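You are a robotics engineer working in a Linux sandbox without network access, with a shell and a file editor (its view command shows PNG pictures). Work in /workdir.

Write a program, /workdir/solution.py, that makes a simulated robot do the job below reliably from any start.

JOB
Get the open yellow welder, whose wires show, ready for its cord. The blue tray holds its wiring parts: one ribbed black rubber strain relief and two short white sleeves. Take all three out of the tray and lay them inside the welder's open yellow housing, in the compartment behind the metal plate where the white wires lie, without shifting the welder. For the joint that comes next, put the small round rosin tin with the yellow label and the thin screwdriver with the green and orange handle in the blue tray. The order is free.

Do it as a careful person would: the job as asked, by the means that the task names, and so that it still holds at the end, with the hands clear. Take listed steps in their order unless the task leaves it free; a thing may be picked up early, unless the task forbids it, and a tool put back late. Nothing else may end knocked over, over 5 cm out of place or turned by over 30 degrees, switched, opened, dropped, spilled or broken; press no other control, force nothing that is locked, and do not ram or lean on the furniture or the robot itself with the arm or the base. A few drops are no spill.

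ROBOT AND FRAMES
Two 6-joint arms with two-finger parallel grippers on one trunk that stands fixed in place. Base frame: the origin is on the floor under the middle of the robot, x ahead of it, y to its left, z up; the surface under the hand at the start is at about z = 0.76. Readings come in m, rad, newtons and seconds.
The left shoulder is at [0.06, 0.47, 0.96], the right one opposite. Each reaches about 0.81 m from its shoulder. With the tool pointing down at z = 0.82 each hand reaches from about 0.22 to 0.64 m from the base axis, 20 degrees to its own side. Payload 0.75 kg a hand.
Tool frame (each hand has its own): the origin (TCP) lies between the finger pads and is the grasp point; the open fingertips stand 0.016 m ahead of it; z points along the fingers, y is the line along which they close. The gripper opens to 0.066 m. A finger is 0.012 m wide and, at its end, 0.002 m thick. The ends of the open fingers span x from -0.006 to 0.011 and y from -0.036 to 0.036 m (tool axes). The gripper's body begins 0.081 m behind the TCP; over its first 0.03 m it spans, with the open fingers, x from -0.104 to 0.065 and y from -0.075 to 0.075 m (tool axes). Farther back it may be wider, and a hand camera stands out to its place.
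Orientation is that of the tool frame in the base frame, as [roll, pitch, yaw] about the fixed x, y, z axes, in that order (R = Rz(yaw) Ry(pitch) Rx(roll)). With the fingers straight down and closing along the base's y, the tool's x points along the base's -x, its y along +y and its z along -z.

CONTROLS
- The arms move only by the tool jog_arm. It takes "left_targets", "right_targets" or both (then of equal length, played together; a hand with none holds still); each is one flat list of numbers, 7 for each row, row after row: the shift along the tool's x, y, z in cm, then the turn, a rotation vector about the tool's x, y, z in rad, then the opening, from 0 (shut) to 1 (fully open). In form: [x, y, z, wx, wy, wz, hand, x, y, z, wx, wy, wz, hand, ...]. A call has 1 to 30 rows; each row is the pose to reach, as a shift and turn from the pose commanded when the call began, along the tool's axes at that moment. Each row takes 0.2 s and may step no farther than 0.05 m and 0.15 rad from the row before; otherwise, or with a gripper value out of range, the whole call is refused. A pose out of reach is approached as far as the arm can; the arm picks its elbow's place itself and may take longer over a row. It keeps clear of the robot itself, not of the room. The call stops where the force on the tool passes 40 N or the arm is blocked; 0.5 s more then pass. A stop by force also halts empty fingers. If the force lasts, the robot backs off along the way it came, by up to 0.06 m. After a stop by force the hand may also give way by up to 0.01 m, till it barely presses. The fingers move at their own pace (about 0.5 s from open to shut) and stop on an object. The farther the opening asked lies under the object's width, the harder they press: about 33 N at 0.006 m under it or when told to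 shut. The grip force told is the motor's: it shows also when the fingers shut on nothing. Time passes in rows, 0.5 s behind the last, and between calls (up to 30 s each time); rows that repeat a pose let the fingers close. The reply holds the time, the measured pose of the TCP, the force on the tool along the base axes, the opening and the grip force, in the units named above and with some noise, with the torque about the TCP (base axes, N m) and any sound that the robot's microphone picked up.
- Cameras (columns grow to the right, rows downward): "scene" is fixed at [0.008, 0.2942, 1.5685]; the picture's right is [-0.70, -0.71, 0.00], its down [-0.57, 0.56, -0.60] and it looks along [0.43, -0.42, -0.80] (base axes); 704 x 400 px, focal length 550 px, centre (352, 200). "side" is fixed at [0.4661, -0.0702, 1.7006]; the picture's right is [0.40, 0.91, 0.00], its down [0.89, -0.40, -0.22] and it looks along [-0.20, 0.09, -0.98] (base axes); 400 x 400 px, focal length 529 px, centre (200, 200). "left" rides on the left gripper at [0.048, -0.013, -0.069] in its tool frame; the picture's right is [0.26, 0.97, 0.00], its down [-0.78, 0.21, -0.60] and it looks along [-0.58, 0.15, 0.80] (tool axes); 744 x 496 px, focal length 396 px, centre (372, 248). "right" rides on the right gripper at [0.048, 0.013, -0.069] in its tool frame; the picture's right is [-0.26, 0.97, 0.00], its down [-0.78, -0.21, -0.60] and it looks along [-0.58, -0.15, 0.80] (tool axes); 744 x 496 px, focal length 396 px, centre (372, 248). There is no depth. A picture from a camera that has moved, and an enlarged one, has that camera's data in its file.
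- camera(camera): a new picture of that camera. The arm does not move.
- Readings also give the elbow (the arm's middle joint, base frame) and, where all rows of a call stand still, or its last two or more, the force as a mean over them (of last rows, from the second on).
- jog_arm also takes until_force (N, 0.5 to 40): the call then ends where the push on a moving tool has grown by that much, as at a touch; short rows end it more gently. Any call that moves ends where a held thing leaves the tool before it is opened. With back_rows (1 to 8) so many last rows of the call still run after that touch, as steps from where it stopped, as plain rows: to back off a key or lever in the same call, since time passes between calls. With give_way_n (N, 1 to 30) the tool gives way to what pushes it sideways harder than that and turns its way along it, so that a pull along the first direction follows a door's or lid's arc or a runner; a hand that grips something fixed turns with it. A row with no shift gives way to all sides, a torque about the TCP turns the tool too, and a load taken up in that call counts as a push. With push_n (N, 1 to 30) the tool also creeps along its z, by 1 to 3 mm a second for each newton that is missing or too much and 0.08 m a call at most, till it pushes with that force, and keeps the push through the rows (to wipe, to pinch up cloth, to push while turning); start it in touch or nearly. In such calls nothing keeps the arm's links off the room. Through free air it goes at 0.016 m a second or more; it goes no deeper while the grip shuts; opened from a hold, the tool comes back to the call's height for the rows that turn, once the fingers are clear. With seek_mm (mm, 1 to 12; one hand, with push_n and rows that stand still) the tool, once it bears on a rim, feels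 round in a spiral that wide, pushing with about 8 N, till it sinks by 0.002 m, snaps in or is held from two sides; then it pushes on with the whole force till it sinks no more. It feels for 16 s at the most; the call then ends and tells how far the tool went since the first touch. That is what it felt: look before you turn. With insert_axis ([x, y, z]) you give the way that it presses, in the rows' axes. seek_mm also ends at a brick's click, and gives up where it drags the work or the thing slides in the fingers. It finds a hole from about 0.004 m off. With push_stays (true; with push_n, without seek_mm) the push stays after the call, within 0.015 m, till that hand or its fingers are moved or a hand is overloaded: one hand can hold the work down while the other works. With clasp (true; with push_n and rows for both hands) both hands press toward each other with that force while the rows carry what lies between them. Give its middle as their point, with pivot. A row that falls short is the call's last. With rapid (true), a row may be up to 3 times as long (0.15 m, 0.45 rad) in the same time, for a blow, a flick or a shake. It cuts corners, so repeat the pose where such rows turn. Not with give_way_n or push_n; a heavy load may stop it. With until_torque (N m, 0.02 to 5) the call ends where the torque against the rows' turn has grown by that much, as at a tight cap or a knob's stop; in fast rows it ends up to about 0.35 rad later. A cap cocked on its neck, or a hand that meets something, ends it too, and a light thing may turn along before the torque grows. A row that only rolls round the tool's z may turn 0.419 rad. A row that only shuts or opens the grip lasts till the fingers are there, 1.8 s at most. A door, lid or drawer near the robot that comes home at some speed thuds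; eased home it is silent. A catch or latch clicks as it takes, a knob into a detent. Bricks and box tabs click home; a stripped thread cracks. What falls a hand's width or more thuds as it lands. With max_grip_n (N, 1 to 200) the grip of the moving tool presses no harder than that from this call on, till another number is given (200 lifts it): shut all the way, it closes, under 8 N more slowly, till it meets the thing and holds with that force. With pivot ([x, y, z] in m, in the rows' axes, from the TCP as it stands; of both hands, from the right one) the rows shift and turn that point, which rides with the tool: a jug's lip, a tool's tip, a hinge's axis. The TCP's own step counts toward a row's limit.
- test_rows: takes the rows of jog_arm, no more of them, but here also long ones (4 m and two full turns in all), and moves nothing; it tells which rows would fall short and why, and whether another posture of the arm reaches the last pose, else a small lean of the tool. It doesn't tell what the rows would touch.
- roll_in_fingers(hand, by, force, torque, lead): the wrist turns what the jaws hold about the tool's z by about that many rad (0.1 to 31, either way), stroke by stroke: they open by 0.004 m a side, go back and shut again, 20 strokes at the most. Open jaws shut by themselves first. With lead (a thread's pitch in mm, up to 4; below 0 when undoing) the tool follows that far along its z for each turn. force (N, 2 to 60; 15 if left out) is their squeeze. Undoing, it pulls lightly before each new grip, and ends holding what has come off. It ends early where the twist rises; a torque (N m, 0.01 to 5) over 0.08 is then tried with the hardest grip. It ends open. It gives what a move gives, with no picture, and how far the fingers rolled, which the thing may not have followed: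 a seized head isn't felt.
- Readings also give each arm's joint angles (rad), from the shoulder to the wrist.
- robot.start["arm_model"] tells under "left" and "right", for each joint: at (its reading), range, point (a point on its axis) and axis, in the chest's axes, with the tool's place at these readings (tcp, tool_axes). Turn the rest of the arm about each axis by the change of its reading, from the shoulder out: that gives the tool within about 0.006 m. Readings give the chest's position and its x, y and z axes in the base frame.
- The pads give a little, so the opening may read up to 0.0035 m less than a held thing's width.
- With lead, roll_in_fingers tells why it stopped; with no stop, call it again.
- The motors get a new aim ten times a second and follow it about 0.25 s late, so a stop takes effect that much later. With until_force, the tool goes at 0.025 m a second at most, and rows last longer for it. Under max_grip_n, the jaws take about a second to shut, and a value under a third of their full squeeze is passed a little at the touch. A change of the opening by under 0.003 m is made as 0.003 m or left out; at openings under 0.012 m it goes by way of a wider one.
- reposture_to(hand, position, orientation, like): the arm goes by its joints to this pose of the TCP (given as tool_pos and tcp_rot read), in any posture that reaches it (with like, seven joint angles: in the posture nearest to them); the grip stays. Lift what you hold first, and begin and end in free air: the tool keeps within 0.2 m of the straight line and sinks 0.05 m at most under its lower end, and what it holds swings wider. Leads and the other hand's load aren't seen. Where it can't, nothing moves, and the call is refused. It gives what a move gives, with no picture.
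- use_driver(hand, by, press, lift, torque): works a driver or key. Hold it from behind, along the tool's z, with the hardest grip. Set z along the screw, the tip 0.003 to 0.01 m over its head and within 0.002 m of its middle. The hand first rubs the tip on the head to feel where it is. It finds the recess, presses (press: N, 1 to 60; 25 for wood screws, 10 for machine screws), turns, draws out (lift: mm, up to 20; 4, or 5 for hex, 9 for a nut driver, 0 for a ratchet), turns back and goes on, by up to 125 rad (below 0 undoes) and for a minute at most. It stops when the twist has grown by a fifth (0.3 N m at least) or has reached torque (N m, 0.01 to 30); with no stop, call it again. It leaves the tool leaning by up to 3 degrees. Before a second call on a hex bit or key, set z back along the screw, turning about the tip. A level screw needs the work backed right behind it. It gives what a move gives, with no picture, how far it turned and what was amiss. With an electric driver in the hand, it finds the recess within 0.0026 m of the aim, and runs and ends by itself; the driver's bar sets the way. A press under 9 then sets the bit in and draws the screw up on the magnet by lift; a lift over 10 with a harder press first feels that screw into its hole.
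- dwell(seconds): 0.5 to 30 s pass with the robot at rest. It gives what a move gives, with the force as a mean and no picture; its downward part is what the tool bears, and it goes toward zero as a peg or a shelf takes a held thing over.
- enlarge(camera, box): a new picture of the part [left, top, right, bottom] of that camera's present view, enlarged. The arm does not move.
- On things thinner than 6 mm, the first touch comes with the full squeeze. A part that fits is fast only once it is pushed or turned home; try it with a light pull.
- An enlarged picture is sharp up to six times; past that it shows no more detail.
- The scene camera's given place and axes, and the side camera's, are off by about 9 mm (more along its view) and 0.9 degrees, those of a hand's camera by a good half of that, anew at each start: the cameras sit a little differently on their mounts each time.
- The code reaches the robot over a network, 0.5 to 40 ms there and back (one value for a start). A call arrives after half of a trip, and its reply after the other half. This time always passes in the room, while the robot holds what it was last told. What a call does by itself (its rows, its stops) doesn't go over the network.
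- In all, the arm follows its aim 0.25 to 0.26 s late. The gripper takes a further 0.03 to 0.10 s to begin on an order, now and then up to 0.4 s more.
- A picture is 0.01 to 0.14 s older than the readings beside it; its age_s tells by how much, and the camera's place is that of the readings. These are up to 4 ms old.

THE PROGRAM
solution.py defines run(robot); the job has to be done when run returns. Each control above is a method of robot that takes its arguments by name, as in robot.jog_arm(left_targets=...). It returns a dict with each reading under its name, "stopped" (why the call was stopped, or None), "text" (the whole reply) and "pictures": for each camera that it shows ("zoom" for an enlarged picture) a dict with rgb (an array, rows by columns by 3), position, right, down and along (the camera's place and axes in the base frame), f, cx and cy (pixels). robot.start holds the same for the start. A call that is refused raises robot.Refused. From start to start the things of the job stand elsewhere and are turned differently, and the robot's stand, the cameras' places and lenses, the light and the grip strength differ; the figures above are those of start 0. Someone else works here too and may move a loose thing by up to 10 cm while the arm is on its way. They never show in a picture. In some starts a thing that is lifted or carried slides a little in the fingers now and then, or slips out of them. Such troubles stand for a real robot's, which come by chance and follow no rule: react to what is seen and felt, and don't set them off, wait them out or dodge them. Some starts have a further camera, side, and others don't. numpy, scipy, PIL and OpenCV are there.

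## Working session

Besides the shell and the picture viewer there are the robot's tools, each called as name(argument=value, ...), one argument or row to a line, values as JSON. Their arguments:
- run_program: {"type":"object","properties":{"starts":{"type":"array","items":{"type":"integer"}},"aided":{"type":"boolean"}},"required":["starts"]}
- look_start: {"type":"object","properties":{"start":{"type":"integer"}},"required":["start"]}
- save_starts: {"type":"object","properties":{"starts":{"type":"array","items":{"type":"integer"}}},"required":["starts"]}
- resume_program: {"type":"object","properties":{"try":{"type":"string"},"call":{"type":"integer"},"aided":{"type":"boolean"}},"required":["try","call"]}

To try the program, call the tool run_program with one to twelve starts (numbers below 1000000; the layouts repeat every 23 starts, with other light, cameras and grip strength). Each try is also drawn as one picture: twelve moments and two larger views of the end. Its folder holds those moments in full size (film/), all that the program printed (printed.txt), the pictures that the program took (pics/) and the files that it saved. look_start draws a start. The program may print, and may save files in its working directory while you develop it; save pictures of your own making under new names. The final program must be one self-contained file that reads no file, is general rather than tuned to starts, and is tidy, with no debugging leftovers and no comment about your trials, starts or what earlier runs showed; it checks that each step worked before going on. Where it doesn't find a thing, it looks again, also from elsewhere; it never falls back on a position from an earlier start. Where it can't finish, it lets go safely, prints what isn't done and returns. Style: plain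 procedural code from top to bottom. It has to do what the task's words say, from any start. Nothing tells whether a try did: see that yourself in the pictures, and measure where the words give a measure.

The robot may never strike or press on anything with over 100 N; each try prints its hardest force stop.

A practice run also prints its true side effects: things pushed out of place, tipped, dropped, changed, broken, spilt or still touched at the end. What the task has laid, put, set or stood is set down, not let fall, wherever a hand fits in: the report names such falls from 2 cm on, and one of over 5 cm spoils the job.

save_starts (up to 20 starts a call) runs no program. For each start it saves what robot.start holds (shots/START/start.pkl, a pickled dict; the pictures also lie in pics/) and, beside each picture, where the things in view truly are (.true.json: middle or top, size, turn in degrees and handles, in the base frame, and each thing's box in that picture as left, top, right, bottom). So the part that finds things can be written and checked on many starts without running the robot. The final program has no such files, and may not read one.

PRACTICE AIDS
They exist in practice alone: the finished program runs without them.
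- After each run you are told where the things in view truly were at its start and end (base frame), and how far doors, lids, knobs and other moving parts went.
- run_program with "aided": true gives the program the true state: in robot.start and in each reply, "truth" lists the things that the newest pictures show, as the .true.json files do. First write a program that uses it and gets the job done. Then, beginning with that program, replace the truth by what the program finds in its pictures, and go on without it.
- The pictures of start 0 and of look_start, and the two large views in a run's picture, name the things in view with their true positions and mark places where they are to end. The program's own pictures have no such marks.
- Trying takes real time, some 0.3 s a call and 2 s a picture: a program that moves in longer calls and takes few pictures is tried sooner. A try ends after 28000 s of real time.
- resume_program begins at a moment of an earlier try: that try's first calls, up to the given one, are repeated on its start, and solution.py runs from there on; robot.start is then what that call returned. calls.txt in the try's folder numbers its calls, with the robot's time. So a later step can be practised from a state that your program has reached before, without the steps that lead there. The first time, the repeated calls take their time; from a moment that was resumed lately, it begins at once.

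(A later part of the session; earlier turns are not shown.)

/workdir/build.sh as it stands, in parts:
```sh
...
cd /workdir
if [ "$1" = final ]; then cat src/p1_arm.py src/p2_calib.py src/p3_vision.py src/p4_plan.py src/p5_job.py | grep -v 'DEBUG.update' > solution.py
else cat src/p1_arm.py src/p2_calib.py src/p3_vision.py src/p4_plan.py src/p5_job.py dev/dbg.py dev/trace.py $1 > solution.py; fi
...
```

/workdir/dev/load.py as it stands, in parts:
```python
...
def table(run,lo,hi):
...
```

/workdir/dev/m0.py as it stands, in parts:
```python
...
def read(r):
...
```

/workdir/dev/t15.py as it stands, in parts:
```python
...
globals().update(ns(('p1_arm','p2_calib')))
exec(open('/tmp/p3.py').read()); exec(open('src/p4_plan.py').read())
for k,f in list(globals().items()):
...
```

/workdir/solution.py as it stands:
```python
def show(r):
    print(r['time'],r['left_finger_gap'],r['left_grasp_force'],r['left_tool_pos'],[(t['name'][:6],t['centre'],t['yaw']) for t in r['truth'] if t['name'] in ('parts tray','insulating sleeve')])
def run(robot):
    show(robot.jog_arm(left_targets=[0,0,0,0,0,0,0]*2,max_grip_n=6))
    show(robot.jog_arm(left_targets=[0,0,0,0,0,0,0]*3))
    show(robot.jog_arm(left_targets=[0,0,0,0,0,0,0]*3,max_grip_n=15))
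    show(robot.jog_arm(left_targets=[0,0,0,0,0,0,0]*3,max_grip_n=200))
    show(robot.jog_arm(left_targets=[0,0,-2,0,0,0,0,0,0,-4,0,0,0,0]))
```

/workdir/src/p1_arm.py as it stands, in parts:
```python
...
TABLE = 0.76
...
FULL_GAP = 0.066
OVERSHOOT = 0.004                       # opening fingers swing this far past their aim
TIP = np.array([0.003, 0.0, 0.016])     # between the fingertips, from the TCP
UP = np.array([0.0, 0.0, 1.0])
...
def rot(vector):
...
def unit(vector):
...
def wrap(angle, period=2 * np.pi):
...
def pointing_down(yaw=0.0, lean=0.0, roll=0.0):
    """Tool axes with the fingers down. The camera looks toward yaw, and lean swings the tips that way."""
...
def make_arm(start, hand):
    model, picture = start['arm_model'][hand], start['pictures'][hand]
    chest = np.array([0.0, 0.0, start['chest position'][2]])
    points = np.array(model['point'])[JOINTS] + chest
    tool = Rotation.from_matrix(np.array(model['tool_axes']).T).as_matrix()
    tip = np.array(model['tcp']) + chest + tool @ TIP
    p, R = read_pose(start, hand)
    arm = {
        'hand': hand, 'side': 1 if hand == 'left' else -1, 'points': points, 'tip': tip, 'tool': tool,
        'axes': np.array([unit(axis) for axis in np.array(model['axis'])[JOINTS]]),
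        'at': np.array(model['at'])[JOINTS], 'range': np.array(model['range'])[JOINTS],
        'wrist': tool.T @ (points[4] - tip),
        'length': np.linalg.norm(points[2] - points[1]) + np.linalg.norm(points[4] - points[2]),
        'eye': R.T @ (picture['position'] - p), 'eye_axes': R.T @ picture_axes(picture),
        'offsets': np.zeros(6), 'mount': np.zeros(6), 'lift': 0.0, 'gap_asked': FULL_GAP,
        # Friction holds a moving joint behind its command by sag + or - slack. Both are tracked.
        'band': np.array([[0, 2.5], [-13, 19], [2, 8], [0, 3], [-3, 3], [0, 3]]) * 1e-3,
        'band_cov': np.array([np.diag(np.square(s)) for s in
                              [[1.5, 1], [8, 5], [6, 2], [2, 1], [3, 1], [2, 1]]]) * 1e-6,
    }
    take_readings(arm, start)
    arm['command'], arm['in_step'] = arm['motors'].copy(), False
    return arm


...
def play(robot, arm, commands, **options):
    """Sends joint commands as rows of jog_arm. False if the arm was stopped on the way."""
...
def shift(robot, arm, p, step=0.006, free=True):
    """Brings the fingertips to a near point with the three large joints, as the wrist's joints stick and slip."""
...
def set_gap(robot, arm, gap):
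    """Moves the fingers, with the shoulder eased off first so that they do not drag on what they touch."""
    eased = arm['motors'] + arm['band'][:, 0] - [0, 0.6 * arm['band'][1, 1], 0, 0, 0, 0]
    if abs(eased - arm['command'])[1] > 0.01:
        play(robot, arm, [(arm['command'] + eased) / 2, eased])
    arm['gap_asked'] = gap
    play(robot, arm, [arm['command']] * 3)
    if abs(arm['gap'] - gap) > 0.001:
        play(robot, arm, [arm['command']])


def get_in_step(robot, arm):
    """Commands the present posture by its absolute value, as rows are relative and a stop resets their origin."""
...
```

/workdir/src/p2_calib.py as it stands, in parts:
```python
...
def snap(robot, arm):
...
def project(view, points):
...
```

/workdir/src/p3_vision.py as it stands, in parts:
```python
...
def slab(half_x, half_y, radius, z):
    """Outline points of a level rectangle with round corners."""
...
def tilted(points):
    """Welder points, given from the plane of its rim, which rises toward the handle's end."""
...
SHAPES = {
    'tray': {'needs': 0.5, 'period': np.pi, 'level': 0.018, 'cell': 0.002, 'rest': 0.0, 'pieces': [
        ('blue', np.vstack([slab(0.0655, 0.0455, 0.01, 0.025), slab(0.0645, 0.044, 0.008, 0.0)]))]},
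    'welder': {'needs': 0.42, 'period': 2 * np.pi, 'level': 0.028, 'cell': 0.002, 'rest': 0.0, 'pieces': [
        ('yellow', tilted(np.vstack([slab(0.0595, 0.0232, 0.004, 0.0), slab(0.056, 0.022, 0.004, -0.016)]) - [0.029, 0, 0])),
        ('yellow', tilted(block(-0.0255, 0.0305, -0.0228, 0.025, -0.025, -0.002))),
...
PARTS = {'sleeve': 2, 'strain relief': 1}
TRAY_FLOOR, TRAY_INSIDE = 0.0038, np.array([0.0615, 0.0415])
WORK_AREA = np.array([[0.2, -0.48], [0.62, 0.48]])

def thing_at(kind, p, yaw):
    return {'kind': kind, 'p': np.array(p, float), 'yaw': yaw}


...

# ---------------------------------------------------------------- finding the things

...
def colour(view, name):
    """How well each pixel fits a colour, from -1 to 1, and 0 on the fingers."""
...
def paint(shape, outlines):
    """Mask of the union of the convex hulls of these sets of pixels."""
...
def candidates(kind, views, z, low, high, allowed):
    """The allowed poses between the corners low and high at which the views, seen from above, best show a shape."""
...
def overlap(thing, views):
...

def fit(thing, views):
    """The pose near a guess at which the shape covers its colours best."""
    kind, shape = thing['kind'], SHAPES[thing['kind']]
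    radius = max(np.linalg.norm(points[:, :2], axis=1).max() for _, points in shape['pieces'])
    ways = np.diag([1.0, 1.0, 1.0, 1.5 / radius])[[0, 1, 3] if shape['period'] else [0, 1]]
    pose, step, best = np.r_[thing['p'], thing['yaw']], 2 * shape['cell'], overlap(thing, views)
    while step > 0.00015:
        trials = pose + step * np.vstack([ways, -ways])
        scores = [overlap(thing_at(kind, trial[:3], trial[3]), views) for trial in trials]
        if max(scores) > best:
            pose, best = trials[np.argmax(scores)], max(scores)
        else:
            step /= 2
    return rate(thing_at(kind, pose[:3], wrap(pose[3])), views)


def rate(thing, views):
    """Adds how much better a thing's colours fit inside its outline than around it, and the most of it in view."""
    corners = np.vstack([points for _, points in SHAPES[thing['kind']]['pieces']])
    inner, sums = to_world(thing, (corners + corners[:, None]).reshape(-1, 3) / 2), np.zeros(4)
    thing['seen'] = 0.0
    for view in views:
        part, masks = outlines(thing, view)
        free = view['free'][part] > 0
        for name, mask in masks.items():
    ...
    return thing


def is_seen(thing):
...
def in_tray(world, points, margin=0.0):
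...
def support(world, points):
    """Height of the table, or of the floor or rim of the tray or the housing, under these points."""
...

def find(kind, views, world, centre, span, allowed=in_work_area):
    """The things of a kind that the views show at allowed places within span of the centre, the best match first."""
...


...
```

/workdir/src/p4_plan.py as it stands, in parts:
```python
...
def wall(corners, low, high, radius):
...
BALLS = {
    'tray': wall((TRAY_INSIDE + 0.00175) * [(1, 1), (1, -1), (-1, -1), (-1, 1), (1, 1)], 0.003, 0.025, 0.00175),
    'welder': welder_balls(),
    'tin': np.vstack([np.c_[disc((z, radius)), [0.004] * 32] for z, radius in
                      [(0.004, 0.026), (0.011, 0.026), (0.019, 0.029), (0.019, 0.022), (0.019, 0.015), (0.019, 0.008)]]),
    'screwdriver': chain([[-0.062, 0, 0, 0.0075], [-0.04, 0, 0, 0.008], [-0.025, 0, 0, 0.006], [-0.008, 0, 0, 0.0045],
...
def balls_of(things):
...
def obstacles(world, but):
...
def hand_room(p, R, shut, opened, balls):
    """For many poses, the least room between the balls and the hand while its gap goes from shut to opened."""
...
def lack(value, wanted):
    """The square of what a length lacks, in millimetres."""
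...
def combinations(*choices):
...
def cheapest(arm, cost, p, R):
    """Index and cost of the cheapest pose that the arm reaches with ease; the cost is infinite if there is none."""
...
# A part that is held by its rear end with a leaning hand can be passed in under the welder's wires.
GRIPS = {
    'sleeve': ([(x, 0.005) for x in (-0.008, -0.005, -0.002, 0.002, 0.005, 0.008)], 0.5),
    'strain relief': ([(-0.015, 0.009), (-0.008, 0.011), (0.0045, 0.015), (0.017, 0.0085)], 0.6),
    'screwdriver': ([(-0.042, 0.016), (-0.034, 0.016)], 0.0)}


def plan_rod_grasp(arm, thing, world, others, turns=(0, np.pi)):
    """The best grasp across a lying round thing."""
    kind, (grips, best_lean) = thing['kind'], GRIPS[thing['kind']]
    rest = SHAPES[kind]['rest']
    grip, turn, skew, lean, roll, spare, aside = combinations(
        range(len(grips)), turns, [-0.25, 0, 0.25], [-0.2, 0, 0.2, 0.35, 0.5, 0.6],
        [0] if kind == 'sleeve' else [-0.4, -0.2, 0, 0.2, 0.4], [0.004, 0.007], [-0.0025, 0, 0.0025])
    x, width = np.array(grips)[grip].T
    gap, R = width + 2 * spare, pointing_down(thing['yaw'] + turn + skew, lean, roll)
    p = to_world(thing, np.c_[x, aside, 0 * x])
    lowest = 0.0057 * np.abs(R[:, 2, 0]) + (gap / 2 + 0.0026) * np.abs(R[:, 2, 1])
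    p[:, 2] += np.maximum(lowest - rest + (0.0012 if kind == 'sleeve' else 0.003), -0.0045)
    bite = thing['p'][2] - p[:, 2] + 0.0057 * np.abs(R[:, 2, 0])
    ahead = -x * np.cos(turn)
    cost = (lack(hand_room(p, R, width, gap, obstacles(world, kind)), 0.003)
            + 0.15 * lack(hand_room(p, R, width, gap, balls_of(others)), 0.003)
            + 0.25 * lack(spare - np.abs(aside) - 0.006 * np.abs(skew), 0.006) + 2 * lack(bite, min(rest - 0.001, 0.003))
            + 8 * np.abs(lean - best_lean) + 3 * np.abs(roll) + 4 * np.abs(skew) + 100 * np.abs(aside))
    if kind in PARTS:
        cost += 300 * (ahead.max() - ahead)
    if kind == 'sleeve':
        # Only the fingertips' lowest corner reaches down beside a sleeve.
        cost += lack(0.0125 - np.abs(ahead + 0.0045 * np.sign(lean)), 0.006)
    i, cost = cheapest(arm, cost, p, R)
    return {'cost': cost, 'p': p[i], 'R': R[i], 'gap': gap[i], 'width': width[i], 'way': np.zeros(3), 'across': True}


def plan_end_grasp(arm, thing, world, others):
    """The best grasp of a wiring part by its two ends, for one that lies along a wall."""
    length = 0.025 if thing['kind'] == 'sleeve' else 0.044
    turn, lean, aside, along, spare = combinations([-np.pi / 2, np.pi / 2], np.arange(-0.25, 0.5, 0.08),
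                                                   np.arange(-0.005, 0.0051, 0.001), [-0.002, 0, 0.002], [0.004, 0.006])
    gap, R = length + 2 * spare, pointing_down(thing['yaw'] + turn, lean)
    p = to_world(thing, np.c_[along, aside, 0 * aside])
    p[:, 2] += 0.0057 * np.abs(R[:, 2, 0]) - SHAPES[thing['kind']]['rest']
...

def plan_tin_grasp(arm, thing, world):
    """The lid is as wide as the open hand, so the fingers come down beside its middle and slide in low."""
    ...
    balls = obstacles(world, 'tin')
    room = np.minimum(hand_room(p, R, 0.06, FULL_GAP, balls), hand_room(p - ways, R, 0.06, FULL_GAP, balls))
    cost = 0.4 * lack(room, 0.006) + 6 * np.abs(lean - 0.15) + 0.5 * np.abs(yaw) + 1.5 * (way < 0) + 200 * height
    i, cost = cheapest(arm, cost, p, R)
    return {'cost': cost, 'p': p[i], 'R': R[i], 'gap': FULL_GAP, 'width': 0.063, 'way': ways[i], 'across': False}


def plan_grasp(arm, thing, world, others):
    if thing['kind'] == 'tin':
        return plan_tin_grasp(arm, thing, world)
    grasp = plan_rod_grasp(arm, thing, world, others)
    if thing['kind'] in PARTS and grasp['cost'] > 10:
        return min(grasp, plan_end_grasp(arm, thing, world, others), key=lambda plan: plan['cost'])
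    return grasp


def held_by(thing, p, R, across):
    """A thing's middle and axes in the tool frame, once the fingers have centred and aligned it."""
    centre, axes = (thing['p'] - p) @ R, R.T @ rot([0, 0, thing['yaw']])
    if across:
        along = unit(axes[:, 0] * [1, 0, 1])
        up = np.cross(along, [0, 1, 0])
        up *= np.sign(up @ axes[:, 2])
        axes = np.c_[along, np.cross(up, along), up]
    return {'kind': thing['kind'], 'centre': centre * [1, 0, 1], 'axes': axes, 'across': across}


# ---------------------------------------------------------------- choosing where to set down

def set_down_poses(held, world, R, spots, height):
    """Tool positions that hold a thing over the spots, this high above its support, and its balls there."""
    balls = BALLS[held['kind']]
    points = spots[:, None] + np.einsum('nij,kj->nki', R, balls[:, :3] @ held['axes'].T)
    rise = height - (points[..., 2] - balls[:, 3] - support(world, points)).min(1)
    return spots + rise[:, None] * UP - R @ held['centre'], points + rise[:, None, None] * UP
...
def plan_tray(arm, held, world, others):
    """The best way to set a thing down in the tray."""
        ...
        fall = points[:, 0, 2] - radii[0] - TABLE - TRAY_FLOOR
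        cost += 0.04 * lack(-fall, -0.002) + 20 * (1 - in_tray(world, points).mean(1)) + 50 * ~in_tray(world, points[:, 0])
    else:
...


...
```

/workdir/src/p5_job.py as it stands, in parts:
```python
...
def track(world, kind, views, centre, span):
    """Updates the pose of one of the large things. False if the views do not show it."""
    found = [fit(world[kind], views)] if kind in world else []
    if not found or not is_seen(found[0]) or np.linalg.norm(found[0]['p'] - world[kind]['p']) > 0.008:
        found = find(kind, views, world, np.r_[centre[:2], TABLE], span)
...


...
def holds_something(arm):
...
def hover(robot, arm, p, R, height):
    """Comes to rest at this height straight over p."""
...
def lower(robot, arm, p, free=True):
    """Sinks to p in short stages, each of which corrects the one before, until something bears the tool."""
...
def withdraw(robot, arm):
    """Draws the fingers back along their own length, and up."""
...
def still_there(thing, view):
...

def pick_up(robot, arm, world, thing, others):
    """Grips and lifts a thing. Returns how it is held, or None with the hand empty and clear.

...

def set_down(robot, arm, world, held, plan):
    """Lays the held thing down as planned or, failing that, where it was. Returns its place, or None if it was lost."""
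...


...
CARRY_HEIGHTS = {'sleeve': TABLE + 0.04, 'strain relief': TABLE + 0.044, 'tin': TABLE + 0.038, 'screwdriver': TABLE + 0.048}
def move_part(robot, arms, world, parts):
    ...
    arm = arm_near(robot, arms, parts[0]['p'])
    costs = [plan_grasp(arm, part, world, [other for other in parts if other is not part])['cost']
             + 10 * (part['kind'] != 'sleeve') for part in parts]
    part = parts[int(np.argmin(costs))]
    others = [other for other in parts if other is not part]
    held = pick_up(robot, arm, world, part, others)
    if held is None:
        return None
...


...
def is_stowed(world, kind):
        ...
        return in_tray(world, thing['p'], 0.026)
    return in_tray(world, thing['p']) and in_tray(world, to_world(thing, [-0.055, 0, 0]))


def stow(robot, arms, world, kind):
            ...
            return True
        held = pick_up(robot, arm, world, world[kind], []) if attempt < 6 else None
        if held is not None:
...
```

```bash
cd /workdir && python - <<'E'
def edit(p,*pairs):
    s=open(p).read()
    for a,b in pairs:
        assert s.count(a)==1,(p,a,s.count(a)); s=s.replace(a,b)
    open(p,'w').write(s)
def between(p,a,b,new):
    s=open(p).read(); i=s.index(a); j=s.index(b,i) if b else len(s); open(p,'w').write(s[:i]+new+s[j:])
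edit('src/p1_arm.py',("""    arm['gap_asked'] = gap
    play(robot, arm, [arm['command']] * 3)
    if abs(arm['gap'] - gap) > 0.001:
        play(robot, arm, [arm['command']])
""","""    arm['gap_asked'] = gap
    if gap == 0:
        play(robot, arm, [arm['command']] * 3, max_grip_n=6)
    play(robot, arm, [arm['command']] * 3, max_grip_n=200)
    if gap > 0 and abs(arm['gap'] - gap) > 0.0015:
        play(robot, arm, [arm['command']])
"""),('''with the shoulder eased off first so that they do not drag on what they touch."""''','''with the shoulder eased off so that they do not drag. They shut softly, then firmly."""'''))
P='src/p3_vision.py'
between(P,"def thing_at","# ---------------------------------------------------------------- finding",'''def thing_at(kind, p, yaw, pitch=0.0):
    return {'kind': kind, 'p': np.array(p, float), 'yaw': yaw, 'pitch': pitch}


def axes_of(thing):
    return rot([0, 0, thing['yaw']]) @ rot([0, -thing['pitch'], 0])


def to_world(thing, points):
    return thing['p'] + np.asarray(points) @ axes_of(thing).T


def to_local(thing, points):
    return (np.asarray(points) - thing['p']) @ axes_of(thing)


''')
between(P,"def fit(","def rate(",'''def fit(thing, views, leaning=False):
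    """The pose near a guess at which the shape covers its colours best. A leaning thing may also rise and pitch."""
    kind, shape = thing['kind'], SHAPES[thing['kind']]
    radius = max(np.linalg.norm(points[:, :2], axis=1).max() for _, points in shape['pieces'])
    ways = np.diag([1.0, 1.0, 1.0, 1.5 / radius, 1.5 / radius])[[True, True, leaning, shape['period'] > 0, leaning]]
    pose, step, best = np.r_[thing['p'], thing['yaw'], thing['pitch']], 2 * shape['cell'], overlap(thing, views)
    while step > 0.00015:
        trials = pose + step * np.vstack([ways, -ways])
        scores = [overlap(thing_at(kind, trial[:3], *trial[3:]), views) for trial in trials]
        if max(scores) > best:
            pose, best = trials[np.argmax(scores)], max(scores)
        else:
            step /= 2
    return rate(thing_at(kind, pose[:3], wrap(pose[3]), pose[4]), views)


''')
between(P,"def find(",None,'''def locate(guess, views, world):
    """Fits a thing at the height of what it lies on. The screwdriver is too long to lie flat in the tray."""
    kind, p = guess['kind'], guess['p']
    if kind == 'screwdriver' and 'tray' in world and in_tray(world, to_world(guess, [-0.035, 0, 0]), -0.005):
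        return fit(thing_at(kind, [*p[:2], TABLE + 0.02], guess['yaw'], 0.15), views, leaning=True)
    level = TABLE if kind in ('tray', 'welder', 'screwdriver') else support(world, p)
    return fit(thing_at(kind, [*p[:2], level + SHAPES[kind]['rest']], guess['yaw']), views)


def find(kind, views, world, centre, span, allowed=in_work_area):
    """The things of a kind that the views show at allowed places within span of the centre, the best match first."""
    shape, found = SHAPES[kind], []
    low, high = np.maximum(centre[:2] - span, WORK_AREA[0]), np.minimum(centre[:2] + span, WORK_AREA[1])
    for guess in candidates(kind, views, centre[2] + shape['rest'], low, high, partial(allowed, world)):
        thing = locate(guess, views, world)
        if shape['period'] > np.pi and kind != 'screwdriver':
            thing = max(thing, fit(dict(thing, yaw=thing['yaw'] + np.pi), views), key=lambda way: way['match'])
        if is_seen(thing) and allowed(world, thing['p']):
            found.append(thing)
    found.sort(key=lambda thing: -thing['match'])
    apart = 0.004 if kind == 'sleeve' else 0.03
    return [thing for i, thing in enumerate(found)
            if all(np.linalg.norm(thing['p'] - other['p']) > apart for other in found[:i])]


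def through(view, rim):
    """The view with all blanked but what it shows through an opening with this rim."""
    free = view['free'] * paint(view['free'].shape, [project(view, rim).clip(-2000, 2000)])
    return dict(view, free=free, colours={name: colour(view, name) * (free > 0) for name in ('white', 'black')})


def parts_in_tray(views, world):
    tray = world['tray']
    views = [through(view, to_world(tray, slab(*TRAY_INSIDE, 0.006, 0.025))) for view in views]
    return [part for kind in PARTS for part in find(kind, views, world, tray['p'] + TRAY_FLOOR * UP, 0.075, in_tray)]


def parts_in_housing(views, world):
    """The wiring parts in the welder's foot and compartment, as far as they can be told from its wires."""
    welder = world['welder']
    views = [through(view, to_world(welder, tilted(slab(0.0575, 0.021, 0.003, 0.0) - [0.029, 0, 0]))) for view in views]
    middle = to_world(welder, [-0.029, 0, 0.013])
    parts = [part for kind in PARTS for part in find(kind, views, world, middle, 0.065, in_housing)]
    return [part for part in parts if stands_out(part, views)
            and (to_local(welder, part['p'])[0] < -0.009 or abs(np.sin(part['yaw'] - welder['yaw'])) < 0.7)]


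def parts_on_table(views, world, kind, centre):
    """Wiring parts on the free table. Two views must agree, as things beyond its edge can look alike."""
    parts = find(kind, views, world, np.r_[centre[:2], TABLE], 0.13, on_free_table)
    return [part for part in parts if stands_out(part, views)
            and sum(is_seen(rate(dict(part), [view])) for view in views) > 1]


def stands_out(part, views):
    """False for what is rather a piece of a long edge or stripe."""
    length = np.ptp(BALLS[part['kind']][:, 0]) + 0.006
    beyond = [rate(dict(part, p=to_world(part, [way * length, 0, 0])), views) for way in (-1, 1)]
    return max(thing['match'] for thing in beyond) < 0.6 * part['match']
''')
P='src/p4_plan.py'
between(P,"GRIPS = {","def plan_tin_grasp",'''GRIPS = {
    'sleeve': ([(x, 0.005) for x in (-0.008, -0.005, -0.002, 0.002, 0.005, 0.008)], 0.5),
    'strain relief': ([(-0.015, 0.009), (-0.008, 0.011), (0.0045, 0.015), (0.017, 0.0085)], 0.6),
    'screwdriver': ([(-0.042, 0.016), (-0.034, 0.016)], 0.0)}


def grasp_room(p, R, gap, balls):
    """Room around an open hand. Nothing else may stand between its fingers."""
    return hand_room(p, R, -FULL_GAP, gap, balls)


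def plan_rod_grasp(arm, thing, world, others, turns=(0, np.pi)):
    """The best grasp across a lying round thing."""
    kind, (grips, best_lean) = thing['kind'], GRIPS[thing['kind']]
    rest = SHAPES[kind]['rest']
    grip, turn, skew, lean, roll, spare, aside = combinations(
        range(len(grips)), turns, [-0.25, 0, 0.25], [-0.2, 0, 0.2, 0.35, 0.5, 0.6],
        [0] if kind == 'sleeve' else [-0.4, -0.2, 0, 0.2, 0.4], [0.004, 0.006], [-0.0025, 0, 0.0025])
    x, width = np.array(grips)[grip].T
    gap, R = width + 2 * spare, pointing_down(thing['yaw'] + turn + skew, lean, roll)
    p = to_world(thing, np.c_[x, aside, 0 * x])
    # The fingertips' lowest corner goes down to the floor beside a sleeve, and nearly so beside the others.
    floor = 0.0 if kind == 'sleeve' else 0.003
    p[:, 2] += 0.0057 * np.abs(R[:, 2, 0]) + (gap / 2 + 0.0026) * np.abs(R[:, 2, 1]) + floor - rest
    bite = rest - floor - (gap / 2 + 0.0026) * np.abs(R[:, 2, 1])
    ahead = -x * np.cos(turn)
    cost = (lack(grasp_room(p, R, gap, obstacles(world, kind)), 0.003)
            + 0.15 * lack(grasp_room(p, R, gap, balls_of(others)), 0.003)
            + 0.25 * lack(spare - np.abs(aside) - 0.006 * np.abs(skew), 0.006) + 2 * lack(bite, 0.0025)
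            + 8 * np.abs(lean - best_lean) + 3 * np.abs(roll) + 4 * np.abs(skew) + 100 * np.abs(aside))
    if kind in PARTS:
        cost += 300 * (ahead.max() - ahead)
    if kind == 'sleeve':
        cost += lack(0.0125 - np.abs(ahead + 0.0045 * np.sign(lean)), 0.006)
    i, cost = cheapest(arm, cost, p, R)
    return {'cost': cost, 'p': p[i], 'R': R[i], 'gap': gap[i], 'width': width[i], 'way': np.zeros(3), 'across': True}


def plan_end_grasp(arm, thing, world, others):
    """The best grasp of a wiring part by its two ends, for one that lies along a wall."""
    length = 0.025 if thing['kind'] == 'sleeve' else 0.044
    turn, lean, aside, along, spare = combinations([-np.pi / 2, np.pi / 2], np.arange(-0.25, 0.5, 0.08),
                                                   np.arange(-0.005, 0.0051, 0.001), [-0.002, 0, 0.002], [0.004, 0.006])
    gap, R = length + 2 * spare, pointing_down(thing['yaw'] + turn, lean)
    p = to_world(thing, np.c_[along, aside, 0 * aside])
    p[:, 2] += 0.0057 * np.abs(R[:, 2, 0]) - SHAPES[thing['kind']]['rest']
    x, _, z = np.einsum('ni,nij->jn', thing['p'] - p, R)
    cost = (lack(grasp_room(p, R, gap, obstacles(world, thing['kind'])), 0.002)
            + 0.15 * lack(grasp_room(p, R, gap, balls_of(others)), 0.003)
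            + 0.25 * lack(spare - np.abs(along), 0.005) + lack(-z, 0.002) + 0.7 * lack(0.0057 - np.abs(x), 0.003) + 10)
    i, cost = cheapest(arm, cost, p, R)
    return {'cost': cost, 'p': p[i], 'R': R[i], 'gap': gap[i], 'width': length, 'way': np.zeros(3), 'across': False}


''')
edit(P,("'gap': FULL_GAP, 'width': 0.063,","'gap': FULL_GAP, 'width': 0.0655,"),
 ("np.minimum(hand_room(p, R, 0.06, FULL_GAP, balls), hand_room(p - ways, R, 0.06, FULL_GAP, balls))","np.minimum(grasp_room(p, R, FULL_GAP, balls), grasp_room(p - ways, R, FULL_GAP, balls))"))
between(P,"def plan_grasp","# ---------------------------------------------------------------- choosing where",'''def plan_grasp(arm, thing, world, others):
    if thing['kind'] == 'tin':
        return plan_tin_grasp(arm, thing, world)
    if thing['kind'] == 'screwdriver':
        # Which way round the hand takes it decides how well the arm can lay it in the tray.
        grasps = [plan_rod_grasp(arm, thing, world, others, [turn]) for turn in (0, np.pi)]
        return min(grasps, key=lambda grasp: grasp['cost'] + plan_tray(
            arm, held_by(thing, grasp['p'], grasp['R'], True, grasp['width']), world, others)['cost'])
    return min(plan_rod_grasp(arm, thing, world, others), plan_end_grasp(arm, thing, world, others),
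               key=lambda grasp: grasp['cost'])


def held_by(thing, p, R, across, width):
    """A thing's middle and axes in the tool frame once the fingers have centred it, and the gap that frees it."""
    centre, axes = (thing['p'] - p) @ R, R.T @ axes_of(thing)
    if across:
        along = unit(axes[:, 0] * [1, 0, 1])
        up = np.cross(along, [0, 1, 0])
        up *= np.sign(up @ axes[:, 2])
        axes = np.c_[along, np.cross(up, along), up]
    release = min(width + 0.0025, FULL_GAP)
    return {'kind': thing['kind'], 'centre': centre * [1, 0, 1], 'axes': axes, 'across': across, 'width': width,
            'release': release, 'swing': np.clip(release + OVERSHOOT, 0.013, FULL_GAP),
            'back': {'cost': 0.0, 'p': p + 0.001 * UP, 'R': R, 'way': np.zeros(3)}}


''')
edit(P,("cost += 0.04 * lack(-fall, -0.002) +","cost += 0.04 * lack(-fall, -0.002) + 200 * np.abs(y) +"))
P='src/p5_job.py'
edit(P,("found = [fit(world[kind], views)] if kind in world else []","found = [locate(world[kind], views, world)] if kind in world else []"),
("np.linalg.norm(found[0]['p'] - world[kind]['p']) > 0.008","np.linalg.norm((found[0]['p'] - world[kind]['p'])[:2]) > 0.012"))
between(P,"def pick_up","def set_down",'''def pick_up(robot, arm, world, thing, grasp):
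    """Grips and lifts a thing. Returns how it is held, or None with the hand empty and clear.

    A last picture shows whether the thing is still there, unless two looks have agreed on that already.
    """
    if not np.isfinite(grasp['cost']):
        return None
    low = thing['kind'] == 'sleeve'
    p, before = grasp['p'] - low * arm['deeper'] * UP, world.get('last tried')
    world['last tried'] = thing
    set_gap(robot, arm, grasp['gap'])
    if not hover(robot, arm, p - grasp['way'], grasp['R'], max(TABLE + 0.035, p[2] + 0.02)):
        return None
    if not still_there(thing, snap(robot, arm)) and (before is None or np.linalg.norm(thing['p'] - before['p']) > 0.003):
        return None
    lower(robot, arm, p - grasp['way'], free=not low)
    if grasp['way'].any():
        shift(robot, arm, p, 0.004, free=False)
    if arm['p'][2] < grasp['p'][2] + 0.004:
        pose = arm['p'], arm['R']
        set_gap(robot, arm, 0.0)
        if holds_something(arm) and 0.0003 < grasp['width'] - arm['gap'] < 0.007:
            shift(robot, arm, np.r_[arm['p'][:2], CARRY_HEIGHTS[thing['kind']]], free=False)
            if holds_something(arm):
                return held_by(thing, *pose, grasp['across'], arm['gap'] + PAD_GIVE)
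        elif low and not holds_something(arm):
            arm['deeper'] = min(arm['deeper'] + 0.001, 0.003)
        set_gap(robot, arm, grasp['gap'])
    withdraw(robot, arm)
    return None


''')
edit(P,("""    costs = [plan_grasp(arm, part, world, [other for other in parts if other is not part])['cost']
             + 10 * (part['kind'] != 'sleeve') for part in parts]
    part = parts[int(np.argmin(costs))]
    others = [other for other in parts if other is not part]
    held = pick_up(robot, arm, world, part, others)
""","""    grasps = [plan_grasp(arm, part, world, parts[:i] + parts[i + 1:]) for i, part in enumerate(parts)]
    i = np.argmin([grasp['cost'] + 10 * (part['kind'] != 'sleeve') for part, grasp in zip(parts, grasps)])
    part, others = parts[i], parts[:i] + parts[i + 1:]
    held = pick_up(robot, arm, world, part, grasps[i])
"""),("pick_up(robot, arm, world, world[kind], []) if","pick_up(robot, arm, world, world[kind], plan_grasp(arm, world[kind], world, [])) if"),
("return in_tray(world, thing['p']) and in_tray(world, to_world(thing, [-0.055, 0, 0]))","handle = to_world(thing, [-0.055, 0, 0])\n    return in_tray(world, thing['p'], 0.003) and in_tray(world, handle) and handle[2] < TABLE + 0.021"))
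edit('src/p1_arm.py',("OVERSHOOT = 0.004 ","PAD_GIVE = 0.002                        # the gap reads this much less than a held thing's width\nOVERSHOOT = 0.004 "),("'gap_asked': FULL_GAP,","'gap_asked': FULL_GAP, 'deeper': 0.0005,"))
edit('dev/t5.py') if False else None
E
cat dev/t5.py | head -20; grep -n "thing_at\|'yaw'" dev/t5.py
```

```text
import sys,time; sys.path.insert(0,'dev')
from load import *
globals().update(ns(('p1_arm','p2_calib','p3_vision')))
NAMES={'tray':'parts tray','welder':'open welder','tin':'rosin tin','screwdriver':'small screwdriver','sleeve':'insulating sleeve','strain relief':'spare strain relief'}
def truth_of(T,kind):
    out=[]
    for t in T:
        if t['name']==NAMES[kind]:
            p=np.array(t['centre']); y=np.radians(t['yaw'])
            if kind=='welder': y+=np.pi/2; p=p+rot([0,0,y])@[0.027,-0.0275,0]
            if kind in('welder','tray'): p[2]=TABLE
            if kind=='tin': p[2]-=0.01
            out.append(thing_at(kind,p,y))
    return out
def err(f,T):
    t=min(truth_of(T,f['kind']),key=lambda t:np.linalg.norm(t['p']-f['p'])); per=SHAPES[f['kind']]['period']
    return f"{((f['p']-t['p'])*1e3).round(1)} {np.degrees(wrap(f['yaw']-t['yaw'],per or 1e-9)):.1f} m{f['match']:.2f} s{f['seen']:.2f}"
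if __name__=='__main__':
  for run in ['008_start1','008_start2','008_start5','008_start7']:
    L,D=log(run); V=D['views']; T=L[0][2]['truth']
9:            p=np.array(t['centre']); y=np.radians(t['yaw'])
13:            out.append(thing_at(kind,p,y))
17:    return f"{((f['p']-t['p'])*1e3).round(1)} {np.degrees(wrap(f['yaw']-t['yaw'],per or 1e-9)):.1f} m{f['match']:.2f} s{f['seen']:.2f}"
```

```bash
cd /workdir && cat build.sh && wc -l src/*.py && cat src/p1_arm.py
```

```text
#!/bin/bash
cd /workdir
if [ "$1" = final ]; then cat src/p1_arm.py src/p2_calib.py src/p3_vision.py src/p4_plan.py src/p5_job.py | grep -v 'DEBUG.update' > solution.py
else cat src/p1_arm.py src/p2_calib.py src/p3_vision.py src/p4_plan.py src/p5_job.py dev/dbg.py dev/trace.py $1 > solution.py; fi
python -c "import ast;ast.parse(open('/workdir/solution.py').read())"
  307 src/p1_arm.py
  212 src/p2_calib.py
  315 src/p3_vision.py
  277 src/p4_plan.py
  257 src/p5_job.py
 1368 total
"""Lays the wiring parts in the open welder, then the rosin tin and the screwdriver in the tray.

Lengths are in metres. Both arms first calibrate themselves with their own cameras; after that all
poses are in one frame, in which the table top lies at z = TABLE. A tool pose (p, R) is the point
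between the fingertips and the tool's axes.
"""
from functools import partial

import cv2
import numpy as np
from scipy.spatial import cKDTree
from scipy.spatial.transform import Rotation

TABLE = 0.76
JOINTS = [0, 1, 3, 4, 5, 6]             # the readings hold a seventh, unused entry
FULL_GAP = 0.066
PAD_GIVE = 0.002                        # the gap reads this much less than a held thing's width
OVERSHOOT = 0.004                       # opening fingers swing this far past their aim
TIP = np.array([0.003, 0.0, 0.016])     # between the fingertips, from the TCP
UP = np.array([0.0, 0.0, 1.0])
MAX_STRETCH = 0.95                      # in a straighter arm the joints' friction reads as an overload


# ---------------------------------------------------------------- geometry

def rot(vector):
    return cv2.Rodrigues(np.asarray(vector, float))[0]


def rotvec(matrix):
    return Rotation.from_matrix(matrix).as_rotvec()


def unit(vector):
    return np.asarray(vector, float) / np.linalg.norm(vector)


def heading(yaw):
    return np.array([np.cos(yaw), np.sin(yaw), 0.0])


def wrap(angle, period=2 * np.pi):
    return (angle + period / 2) % period - period / 2


def pointing_down(yaw=0.0, lean=0.0, roll=0.0):
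    """Tool axes with the fingers down. The camera looks toward yaw, and lean swings the tips that way."""
    return Rotation.from_euler('xyz', np.stack(np.broadcast_arrays(roll, np.pi - lean, yaw), -1)).as_matrix()


# ---------------------------------------------------------------- kinematics

def forward(arm, q):
    """Position, axes and Jacobian of the tool at the joint angles q."""
    turn, shift, points, axes = np.eye(3), np.zeros(3), [], []
    for point, axis, angle in zip(arm['points'], arm['axes'], q - arm['at']):
        points.append(turn @ point + shift)
        axes.append(turn @ axis)
        step = rot(axis * angle)
        shift = shift + turn @ (point - step @ point)
        turn = turn @ step
    p, axes = turn @ arm['tip'] + shift, np.array(axes)
    return p, turn @ arm['tool'], np.vstack([np.cross(axes, p - np.array(points)).T, axes.T])


def inverse(arm, p, R, seed):
    """Joint angles near seed that put the tool at p, R; None if there are none."""
    q = np.array(seed, float)
    for _ in range(30):
        p_now, R_now, J = forward(arm, q)
        error = np.r_[p - p_now, rotvec(R @ R_now.T)]
        if np.abs(error).max() < 2e-6:
            return q
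        step = np.linalg.solve(J.T @ J + 1e-6 * np.eye(6), J.T @ error)
        q = np.clip(q + step * min(1.0, 0.4 / np.abs(step).max()), *arm['range'].T)
    return None


def stretch(arm, p, R):
    """How far the wrist is from the shoulder, as a share of the straight arm's length."""
    return np.linalg.norm(p + R @ arm['wrist'] - arm['points'][1], axis=-1) / arm['length']


def posture(arm, p, R):
    """Joint angles for a pose with the elbow up and every joint clear of its limits, or None."""
    shoulder, wrist = arm['points'][1], p + R @ arm['wrist']
    if not 0.4 < stretch(arm, p, R) < MAX_STRETCH:
        return None
    seed = np.array([0.0, 0.6, 1.2, 0.0, 1.3, 0.0])
    bearing = np.arctan2(*(wrist - shoulder)[1::-1])
    seed[0] = bearing * arm['axes'][0, 2]
    _, R_seed, J = forward(arm, seed)
    twist = (R_seed.T @ R)[:2, :2]
    seed[5] = np.arctan2(twist[1, 0] - twist[0, 1], np.trace(twist)) * (J[3:, 5] @ R_seed[:, 2])
    q = inverse(arm, p, R, seed)
    if q is None or abs(q[3]) > 1.4 or not 0.3 < q[4] < 1.9 or abs(q[5]) > 2.85:
        return None
    return q


def make_arm(start, hand):
    model, picture = start['arm_model'][hand], start['pictures'][hand]
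    chest = np.array([0.0, 0.0, start['chest position'][2]])
    points = np.array(model['point'])[JOINTS] + chest
    tool = Rotation.from_matrix(np.array(model['tool_axes']).T).as_matrix()
    tip = np.array(model['tcp']) + chest + tool @ TIP
    p, R = read_pose(start, hand)
    arm = {
        'hand': hand, 'side': 1 if hand == 'left' else -1, 'points': points, 'tip': tip, 'tool': tool,
        'axes': np.array([unit(axis) for axis in np.array(model['axis'])[JOINTS]]),
        'at': np.array(model['at'])[JOINTS], 'range': np.array(model['range'])[JOINTS],
        'wrist': tool.T @ (points[4] - tip),
        'length': np.linalg.norm(points[2] - points[1]) + np.linalg.norm(points[4] - points[2]),
        'eye': R.T @ (picture['position'] - p), 'eye_axes': R.T @ picture_axes(picture),
        'offsets': np.zeros(6), 'mount': np.zeros(6), 'lift': 0.0, 'gap_asked': FULL_GAP, 'deeper': 0.0005,
        # Friction holds a moving joint behind its command by sag + or - slack. Both are tracked.
        'band': np.array([[0, 2.5], [-13, 19], [2, 8], [0, 3], [-3, 3], [0, 3]]) * 1e-3,
        'band_cov': np.array([np.diag(np.square(s)) for s in
                              [[1.5, 1], [8, 5], [6, 2], [2, 1], [3, 1], [2, 1]]]) * 1e-6,
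    }
    take_readings(arm, start)
    arm['command'], arm['in_step'] = arm['motors'].copy(), False
    return arm


def read_pose(reply, hand):
    R = Rotation.from_euler('xyz', reply[hand + '_tcp_rot']).as_matrix()
    return reply[hand + '_tool_pos'] + R @ TIP, R


def picture_axes(picture):
    return Rotation.from_matrix(np.c_[picture['right'], picture['down'], picture['along']]).as_matrix()


def take_readings(arm, reply):
    hand = arm['hand']
    coarse = np.array(reply[hand + '_joint angles'])[JOINTS]
    p, R = read_pose(reply, hand)
    fine = inverse(arm, p + arm['lift'] * UP, R, coarse)
    arm['motors'] = coarse if fine is None else fine
    arm['p'], arm['R'], _ = forward(arm, arm['motors'] + arm['offsets'])
    arm['gap'] = reply[hand + '_finger_gap']


# ---------------------------------------------------------------- motion

def play(robot, arm, commands, **options):
    """Sends joint commands as rows of jog_arm. False if the arm was stopped on the way."""
    commands = list(commands)
    while commands:
        p0, R0, _ = forward(arm, arm['command'])
        rows, last, p_last, R_last = [], arm['command'], p0, R0
        while commands and len(rows) < 30 * 7:
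            for parts in range(1, 50):
                q = last + (commands[0] - last) / parts
                p, R, _ = forward(arm, q)
                if np.linalg.norm(p - p_last) < 0.045 and np.linalg.norm(rotvec(R_last.T @ R)) < 0.14:
                    break
            if parts == 1:
                commands.pop(0)
            shift = R0.T @ (p - R @ TIP - p0) + TIP
            rows += [*(100 * shift), *rotvec(R0.T @ R), np.clip(arm['gap_asked'] / FULL_GAP, 0, 1)]
            last, p_last, R_last = q, p, R
        reply = robot.jog_arm(**{arm['hand'] + '_targets': [float(x) for x in rows]}, **options)
        take_readings(arm, reply)
        if reply['stopped'] or 'out of reach' in reply['text']:
            arm['command'], arm['in_step'] = arm['motors'].copy(), False
            return False
        arm['command'] = last
    return True


def learn_friction(arm, directions, travel):
    """Kalman update of each joint's sag and slack from where it came to rest."""
    drifts, noises = [0.002, 0.015, 0.015, 0.004, 0.004, 0.004], [0.0012, 0.002, 0.003, 0.004, 0.004, 0.004]
    lags = arm['command'] - arm['motors']
    for band, cov, way, lag, drift, noise in zip(arm['band'], arm['band_cov'], directions, lags, drifts, noises):
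        cov[0, 0] += drift ** 2 * (0.005 + min(travel, 0.4) ** 2)
        if way:
            h = np.array([1.0, way])
            gain = cov @ h / (h @ cov @ h + noise ** 2)
            band += gain * np.clip(lag - h @ band, -0.012, 0.012)
            band[1] = max(band[1], 0.001)
            cov -= np.outer(gain, h @ cov)


def follow(robot, arm, path, free):
    """Follows true joint angles, leading each joint by its friction. Only free moves teach the friction."""
    lead, commands, directions = arm['command'] - arm['motors'], [], np.zeros(6)
    for before, after in zip(path, path[1:]):
        turning = np.abs(after - before) > 0.0007
        directions = np.where(turning, np.sign(after - before), directions)
        idle = np.where([0, 1, 1, 0, 0, 0], lead, arm['band'][:, 0])
        needed = np.where(turning, arm['band'][:, 0] + directions * arm['band'][:, 1], idle)
        if np.abs(needed - lead).max() > 0.012 and (not commands or np.abs(after - before).max() < 0.04):
            commands += [before - arm['offsets'] + lead + share * (needed - lead) for share in (0.5, 0.8)]
        lead = needed
        commands.append(after - arm['offsets'] + lead)
    arrived = play(robot, arm, commands + commands[-1:])
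    if arrived and free and arm['in_step']:
        learn_friction(arm, directions * turning, np.abs(path[-1] - path[0]).max())
    return arrived


def joint_path(arm, waypoints, step):
    """True joint angles along straight lines through the waypoints, or None if one is out of reach."""
    path, p0 = [arm['motors'] + arm['offsets']], arm['p']
    for p, R in waypoints:
        q0, q1 = path[-1], posture(arm, p, R)
        if q1 is None:
            q1 = inverse(arm, p, R, q0)
            if q1 is None or q1[2] < 0.45:
                return None
        count = int(max(1, np.ceil(np.linalg.norm(p - p0) / step), np.ceil(np.abs(q1 - q0).max() / 0.11)))
        for share in np.arange(1, count + 1) / count:
            blend = q0 + (q1 - q0) * share
            q = inverse(arm, p0 + (p - p0) * share, forward(arm, blend)[1], blend)
            path.append(blend if q is None or q[2] < 0.45 else q)
        p0 = p
    return path


def move(robot, arm, waypoints, step=0.03, free=True):
    """Moves the tool along straight lines through (p, R) waypoints, going on once after a stop."""
    path = joint_path(arm, waypoints, step)
    if path is None:
        return False
    if follow(robot, arm, path, free):
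        return True
    here = arm['motors'] + arm['offsets']
    nearest = np.argmin(np.linalg.norm(np.array(path) - here, axis=1))
    return follow(robot, arm, [here] + path[min(nearest + 1, len(path) - 1):], free)


def shift(robot, arm, p, step=0.006, free=True):
    """Brings the fingertips to a near point with the three large joints, as the wrist's joints stick and slip."""
    for _ in range(2):
        path, p0 = [arm['motors'] + arm['offsets']], arm['p']
        count = int(np.linalg.norm(p - p0) / step) + 1
        for share in np.arange(1, count + 1) / count:
            q = path[-1].copy()
            for _ in range(3):
                p_now, _, J = forward(arm, q)
                q[:3] += np.linalg.solve(J[:3, :3], p0 + (p - p0) * share - p_now)
            path.append(q)
        if follow(robot, arm, path, free):
            return True
    return False


def home_in(robot, arm, p, drop=0.003, tries=3):
    """Corrects the fingertips' place over p in free air, sinking a little each time so the shoulder keeps its way."""
    for _ in range(tries):
        if np.linalg.norm((arm['p'] - p)[:2]) < 0.0012:
            break
        shift(robot, arm, np.r_[p[:2], max(p[2], arm['p'][2] - drop)])


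def set_gap(robot, arm, gap):
    """Moves the fingers, with the shoulder eased off so that they do not drag. They shut softly, then firmly."""
    eased = arm['motors'] + arm['band'][:, 0] - [0, 0.6 * arm['band'][1, 1], 0, 0, 0, 0]
    if abs(eased - arm['command'])[1] > 0.01:
        play(robot, arm, [(arm['command'] + eased) / 2, eased])
    arm['gap_asked'] = gap
    if gap == 0:
        play(robot, arm, [arm['command']] * 3, max_grip_n=6)
    play(robot, arm, [arm['command']] * 3, max_grip_n=200)
    if gap > 0 and abs(arm['gap'] - gap) > 0.0015:
        play(robot, arm, [arm['command']])


def get_in_step(robot, arm):
    """Commands the present posture by its absolute value, as rows are relative and a stop resets their origin."""
    if not arm['in_step']:
        q = arm['motors'] + arm['band'][:, 0]
        p, R, _ = forward(arm, q)
        try:
            take_readings(arm, robot.reposture_to(
                hand=arm['hand'], position=(p - R @ TIP - arm['lift'] * UP).tolist(),
                orientation=Rotation.from_matrix(R).as_euler('xyz').tolist(), like=np.insert(q, 2, 0.0).tolist()))
            arm['command'], arm['in_step'] = q, True
        except robot.Refused:
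            pass


def rise(robot, arm, height):
    """Lifts the tool to at least this height, drawing it toward the shoulder where the reach needs that."""
    if arm['p'][2] < height - 0.002:
        inward = unit((arm['points'][1] - arm['p']) * [1, 1, 0])
        for back in np.arange(0, 0.08, 0.01):
            p = np.r_[arm['p'][:2], height] + back * inward
            if stretch(arm, p, arm['R']) < MAX_STRETCH + 0.005:
                break
        move(robot, arm, [(p, arm['R'])])


def travel(robot, arm, p, R, height=TABLE + 0.085):
    """Goes to a pose by rising to at least this height, crossing over and coming down."""
    rise(robot, arm, height)
    get_in_step(robot, arm)
    return move(robot, arm, [(np.r_[p[:2], height], R)] * int(p[2] < height) + [(p, R)])


def park(robot, arm):
    p = np.array([0.32, 0.33 * arm['side'], 1.0])
    if np.linalg.norm(arm['p'] - p) > 0.03:
        travel(robot, arm, p, pointing_down(-0.4 * arm['side']), TABLE + 0.12)
```

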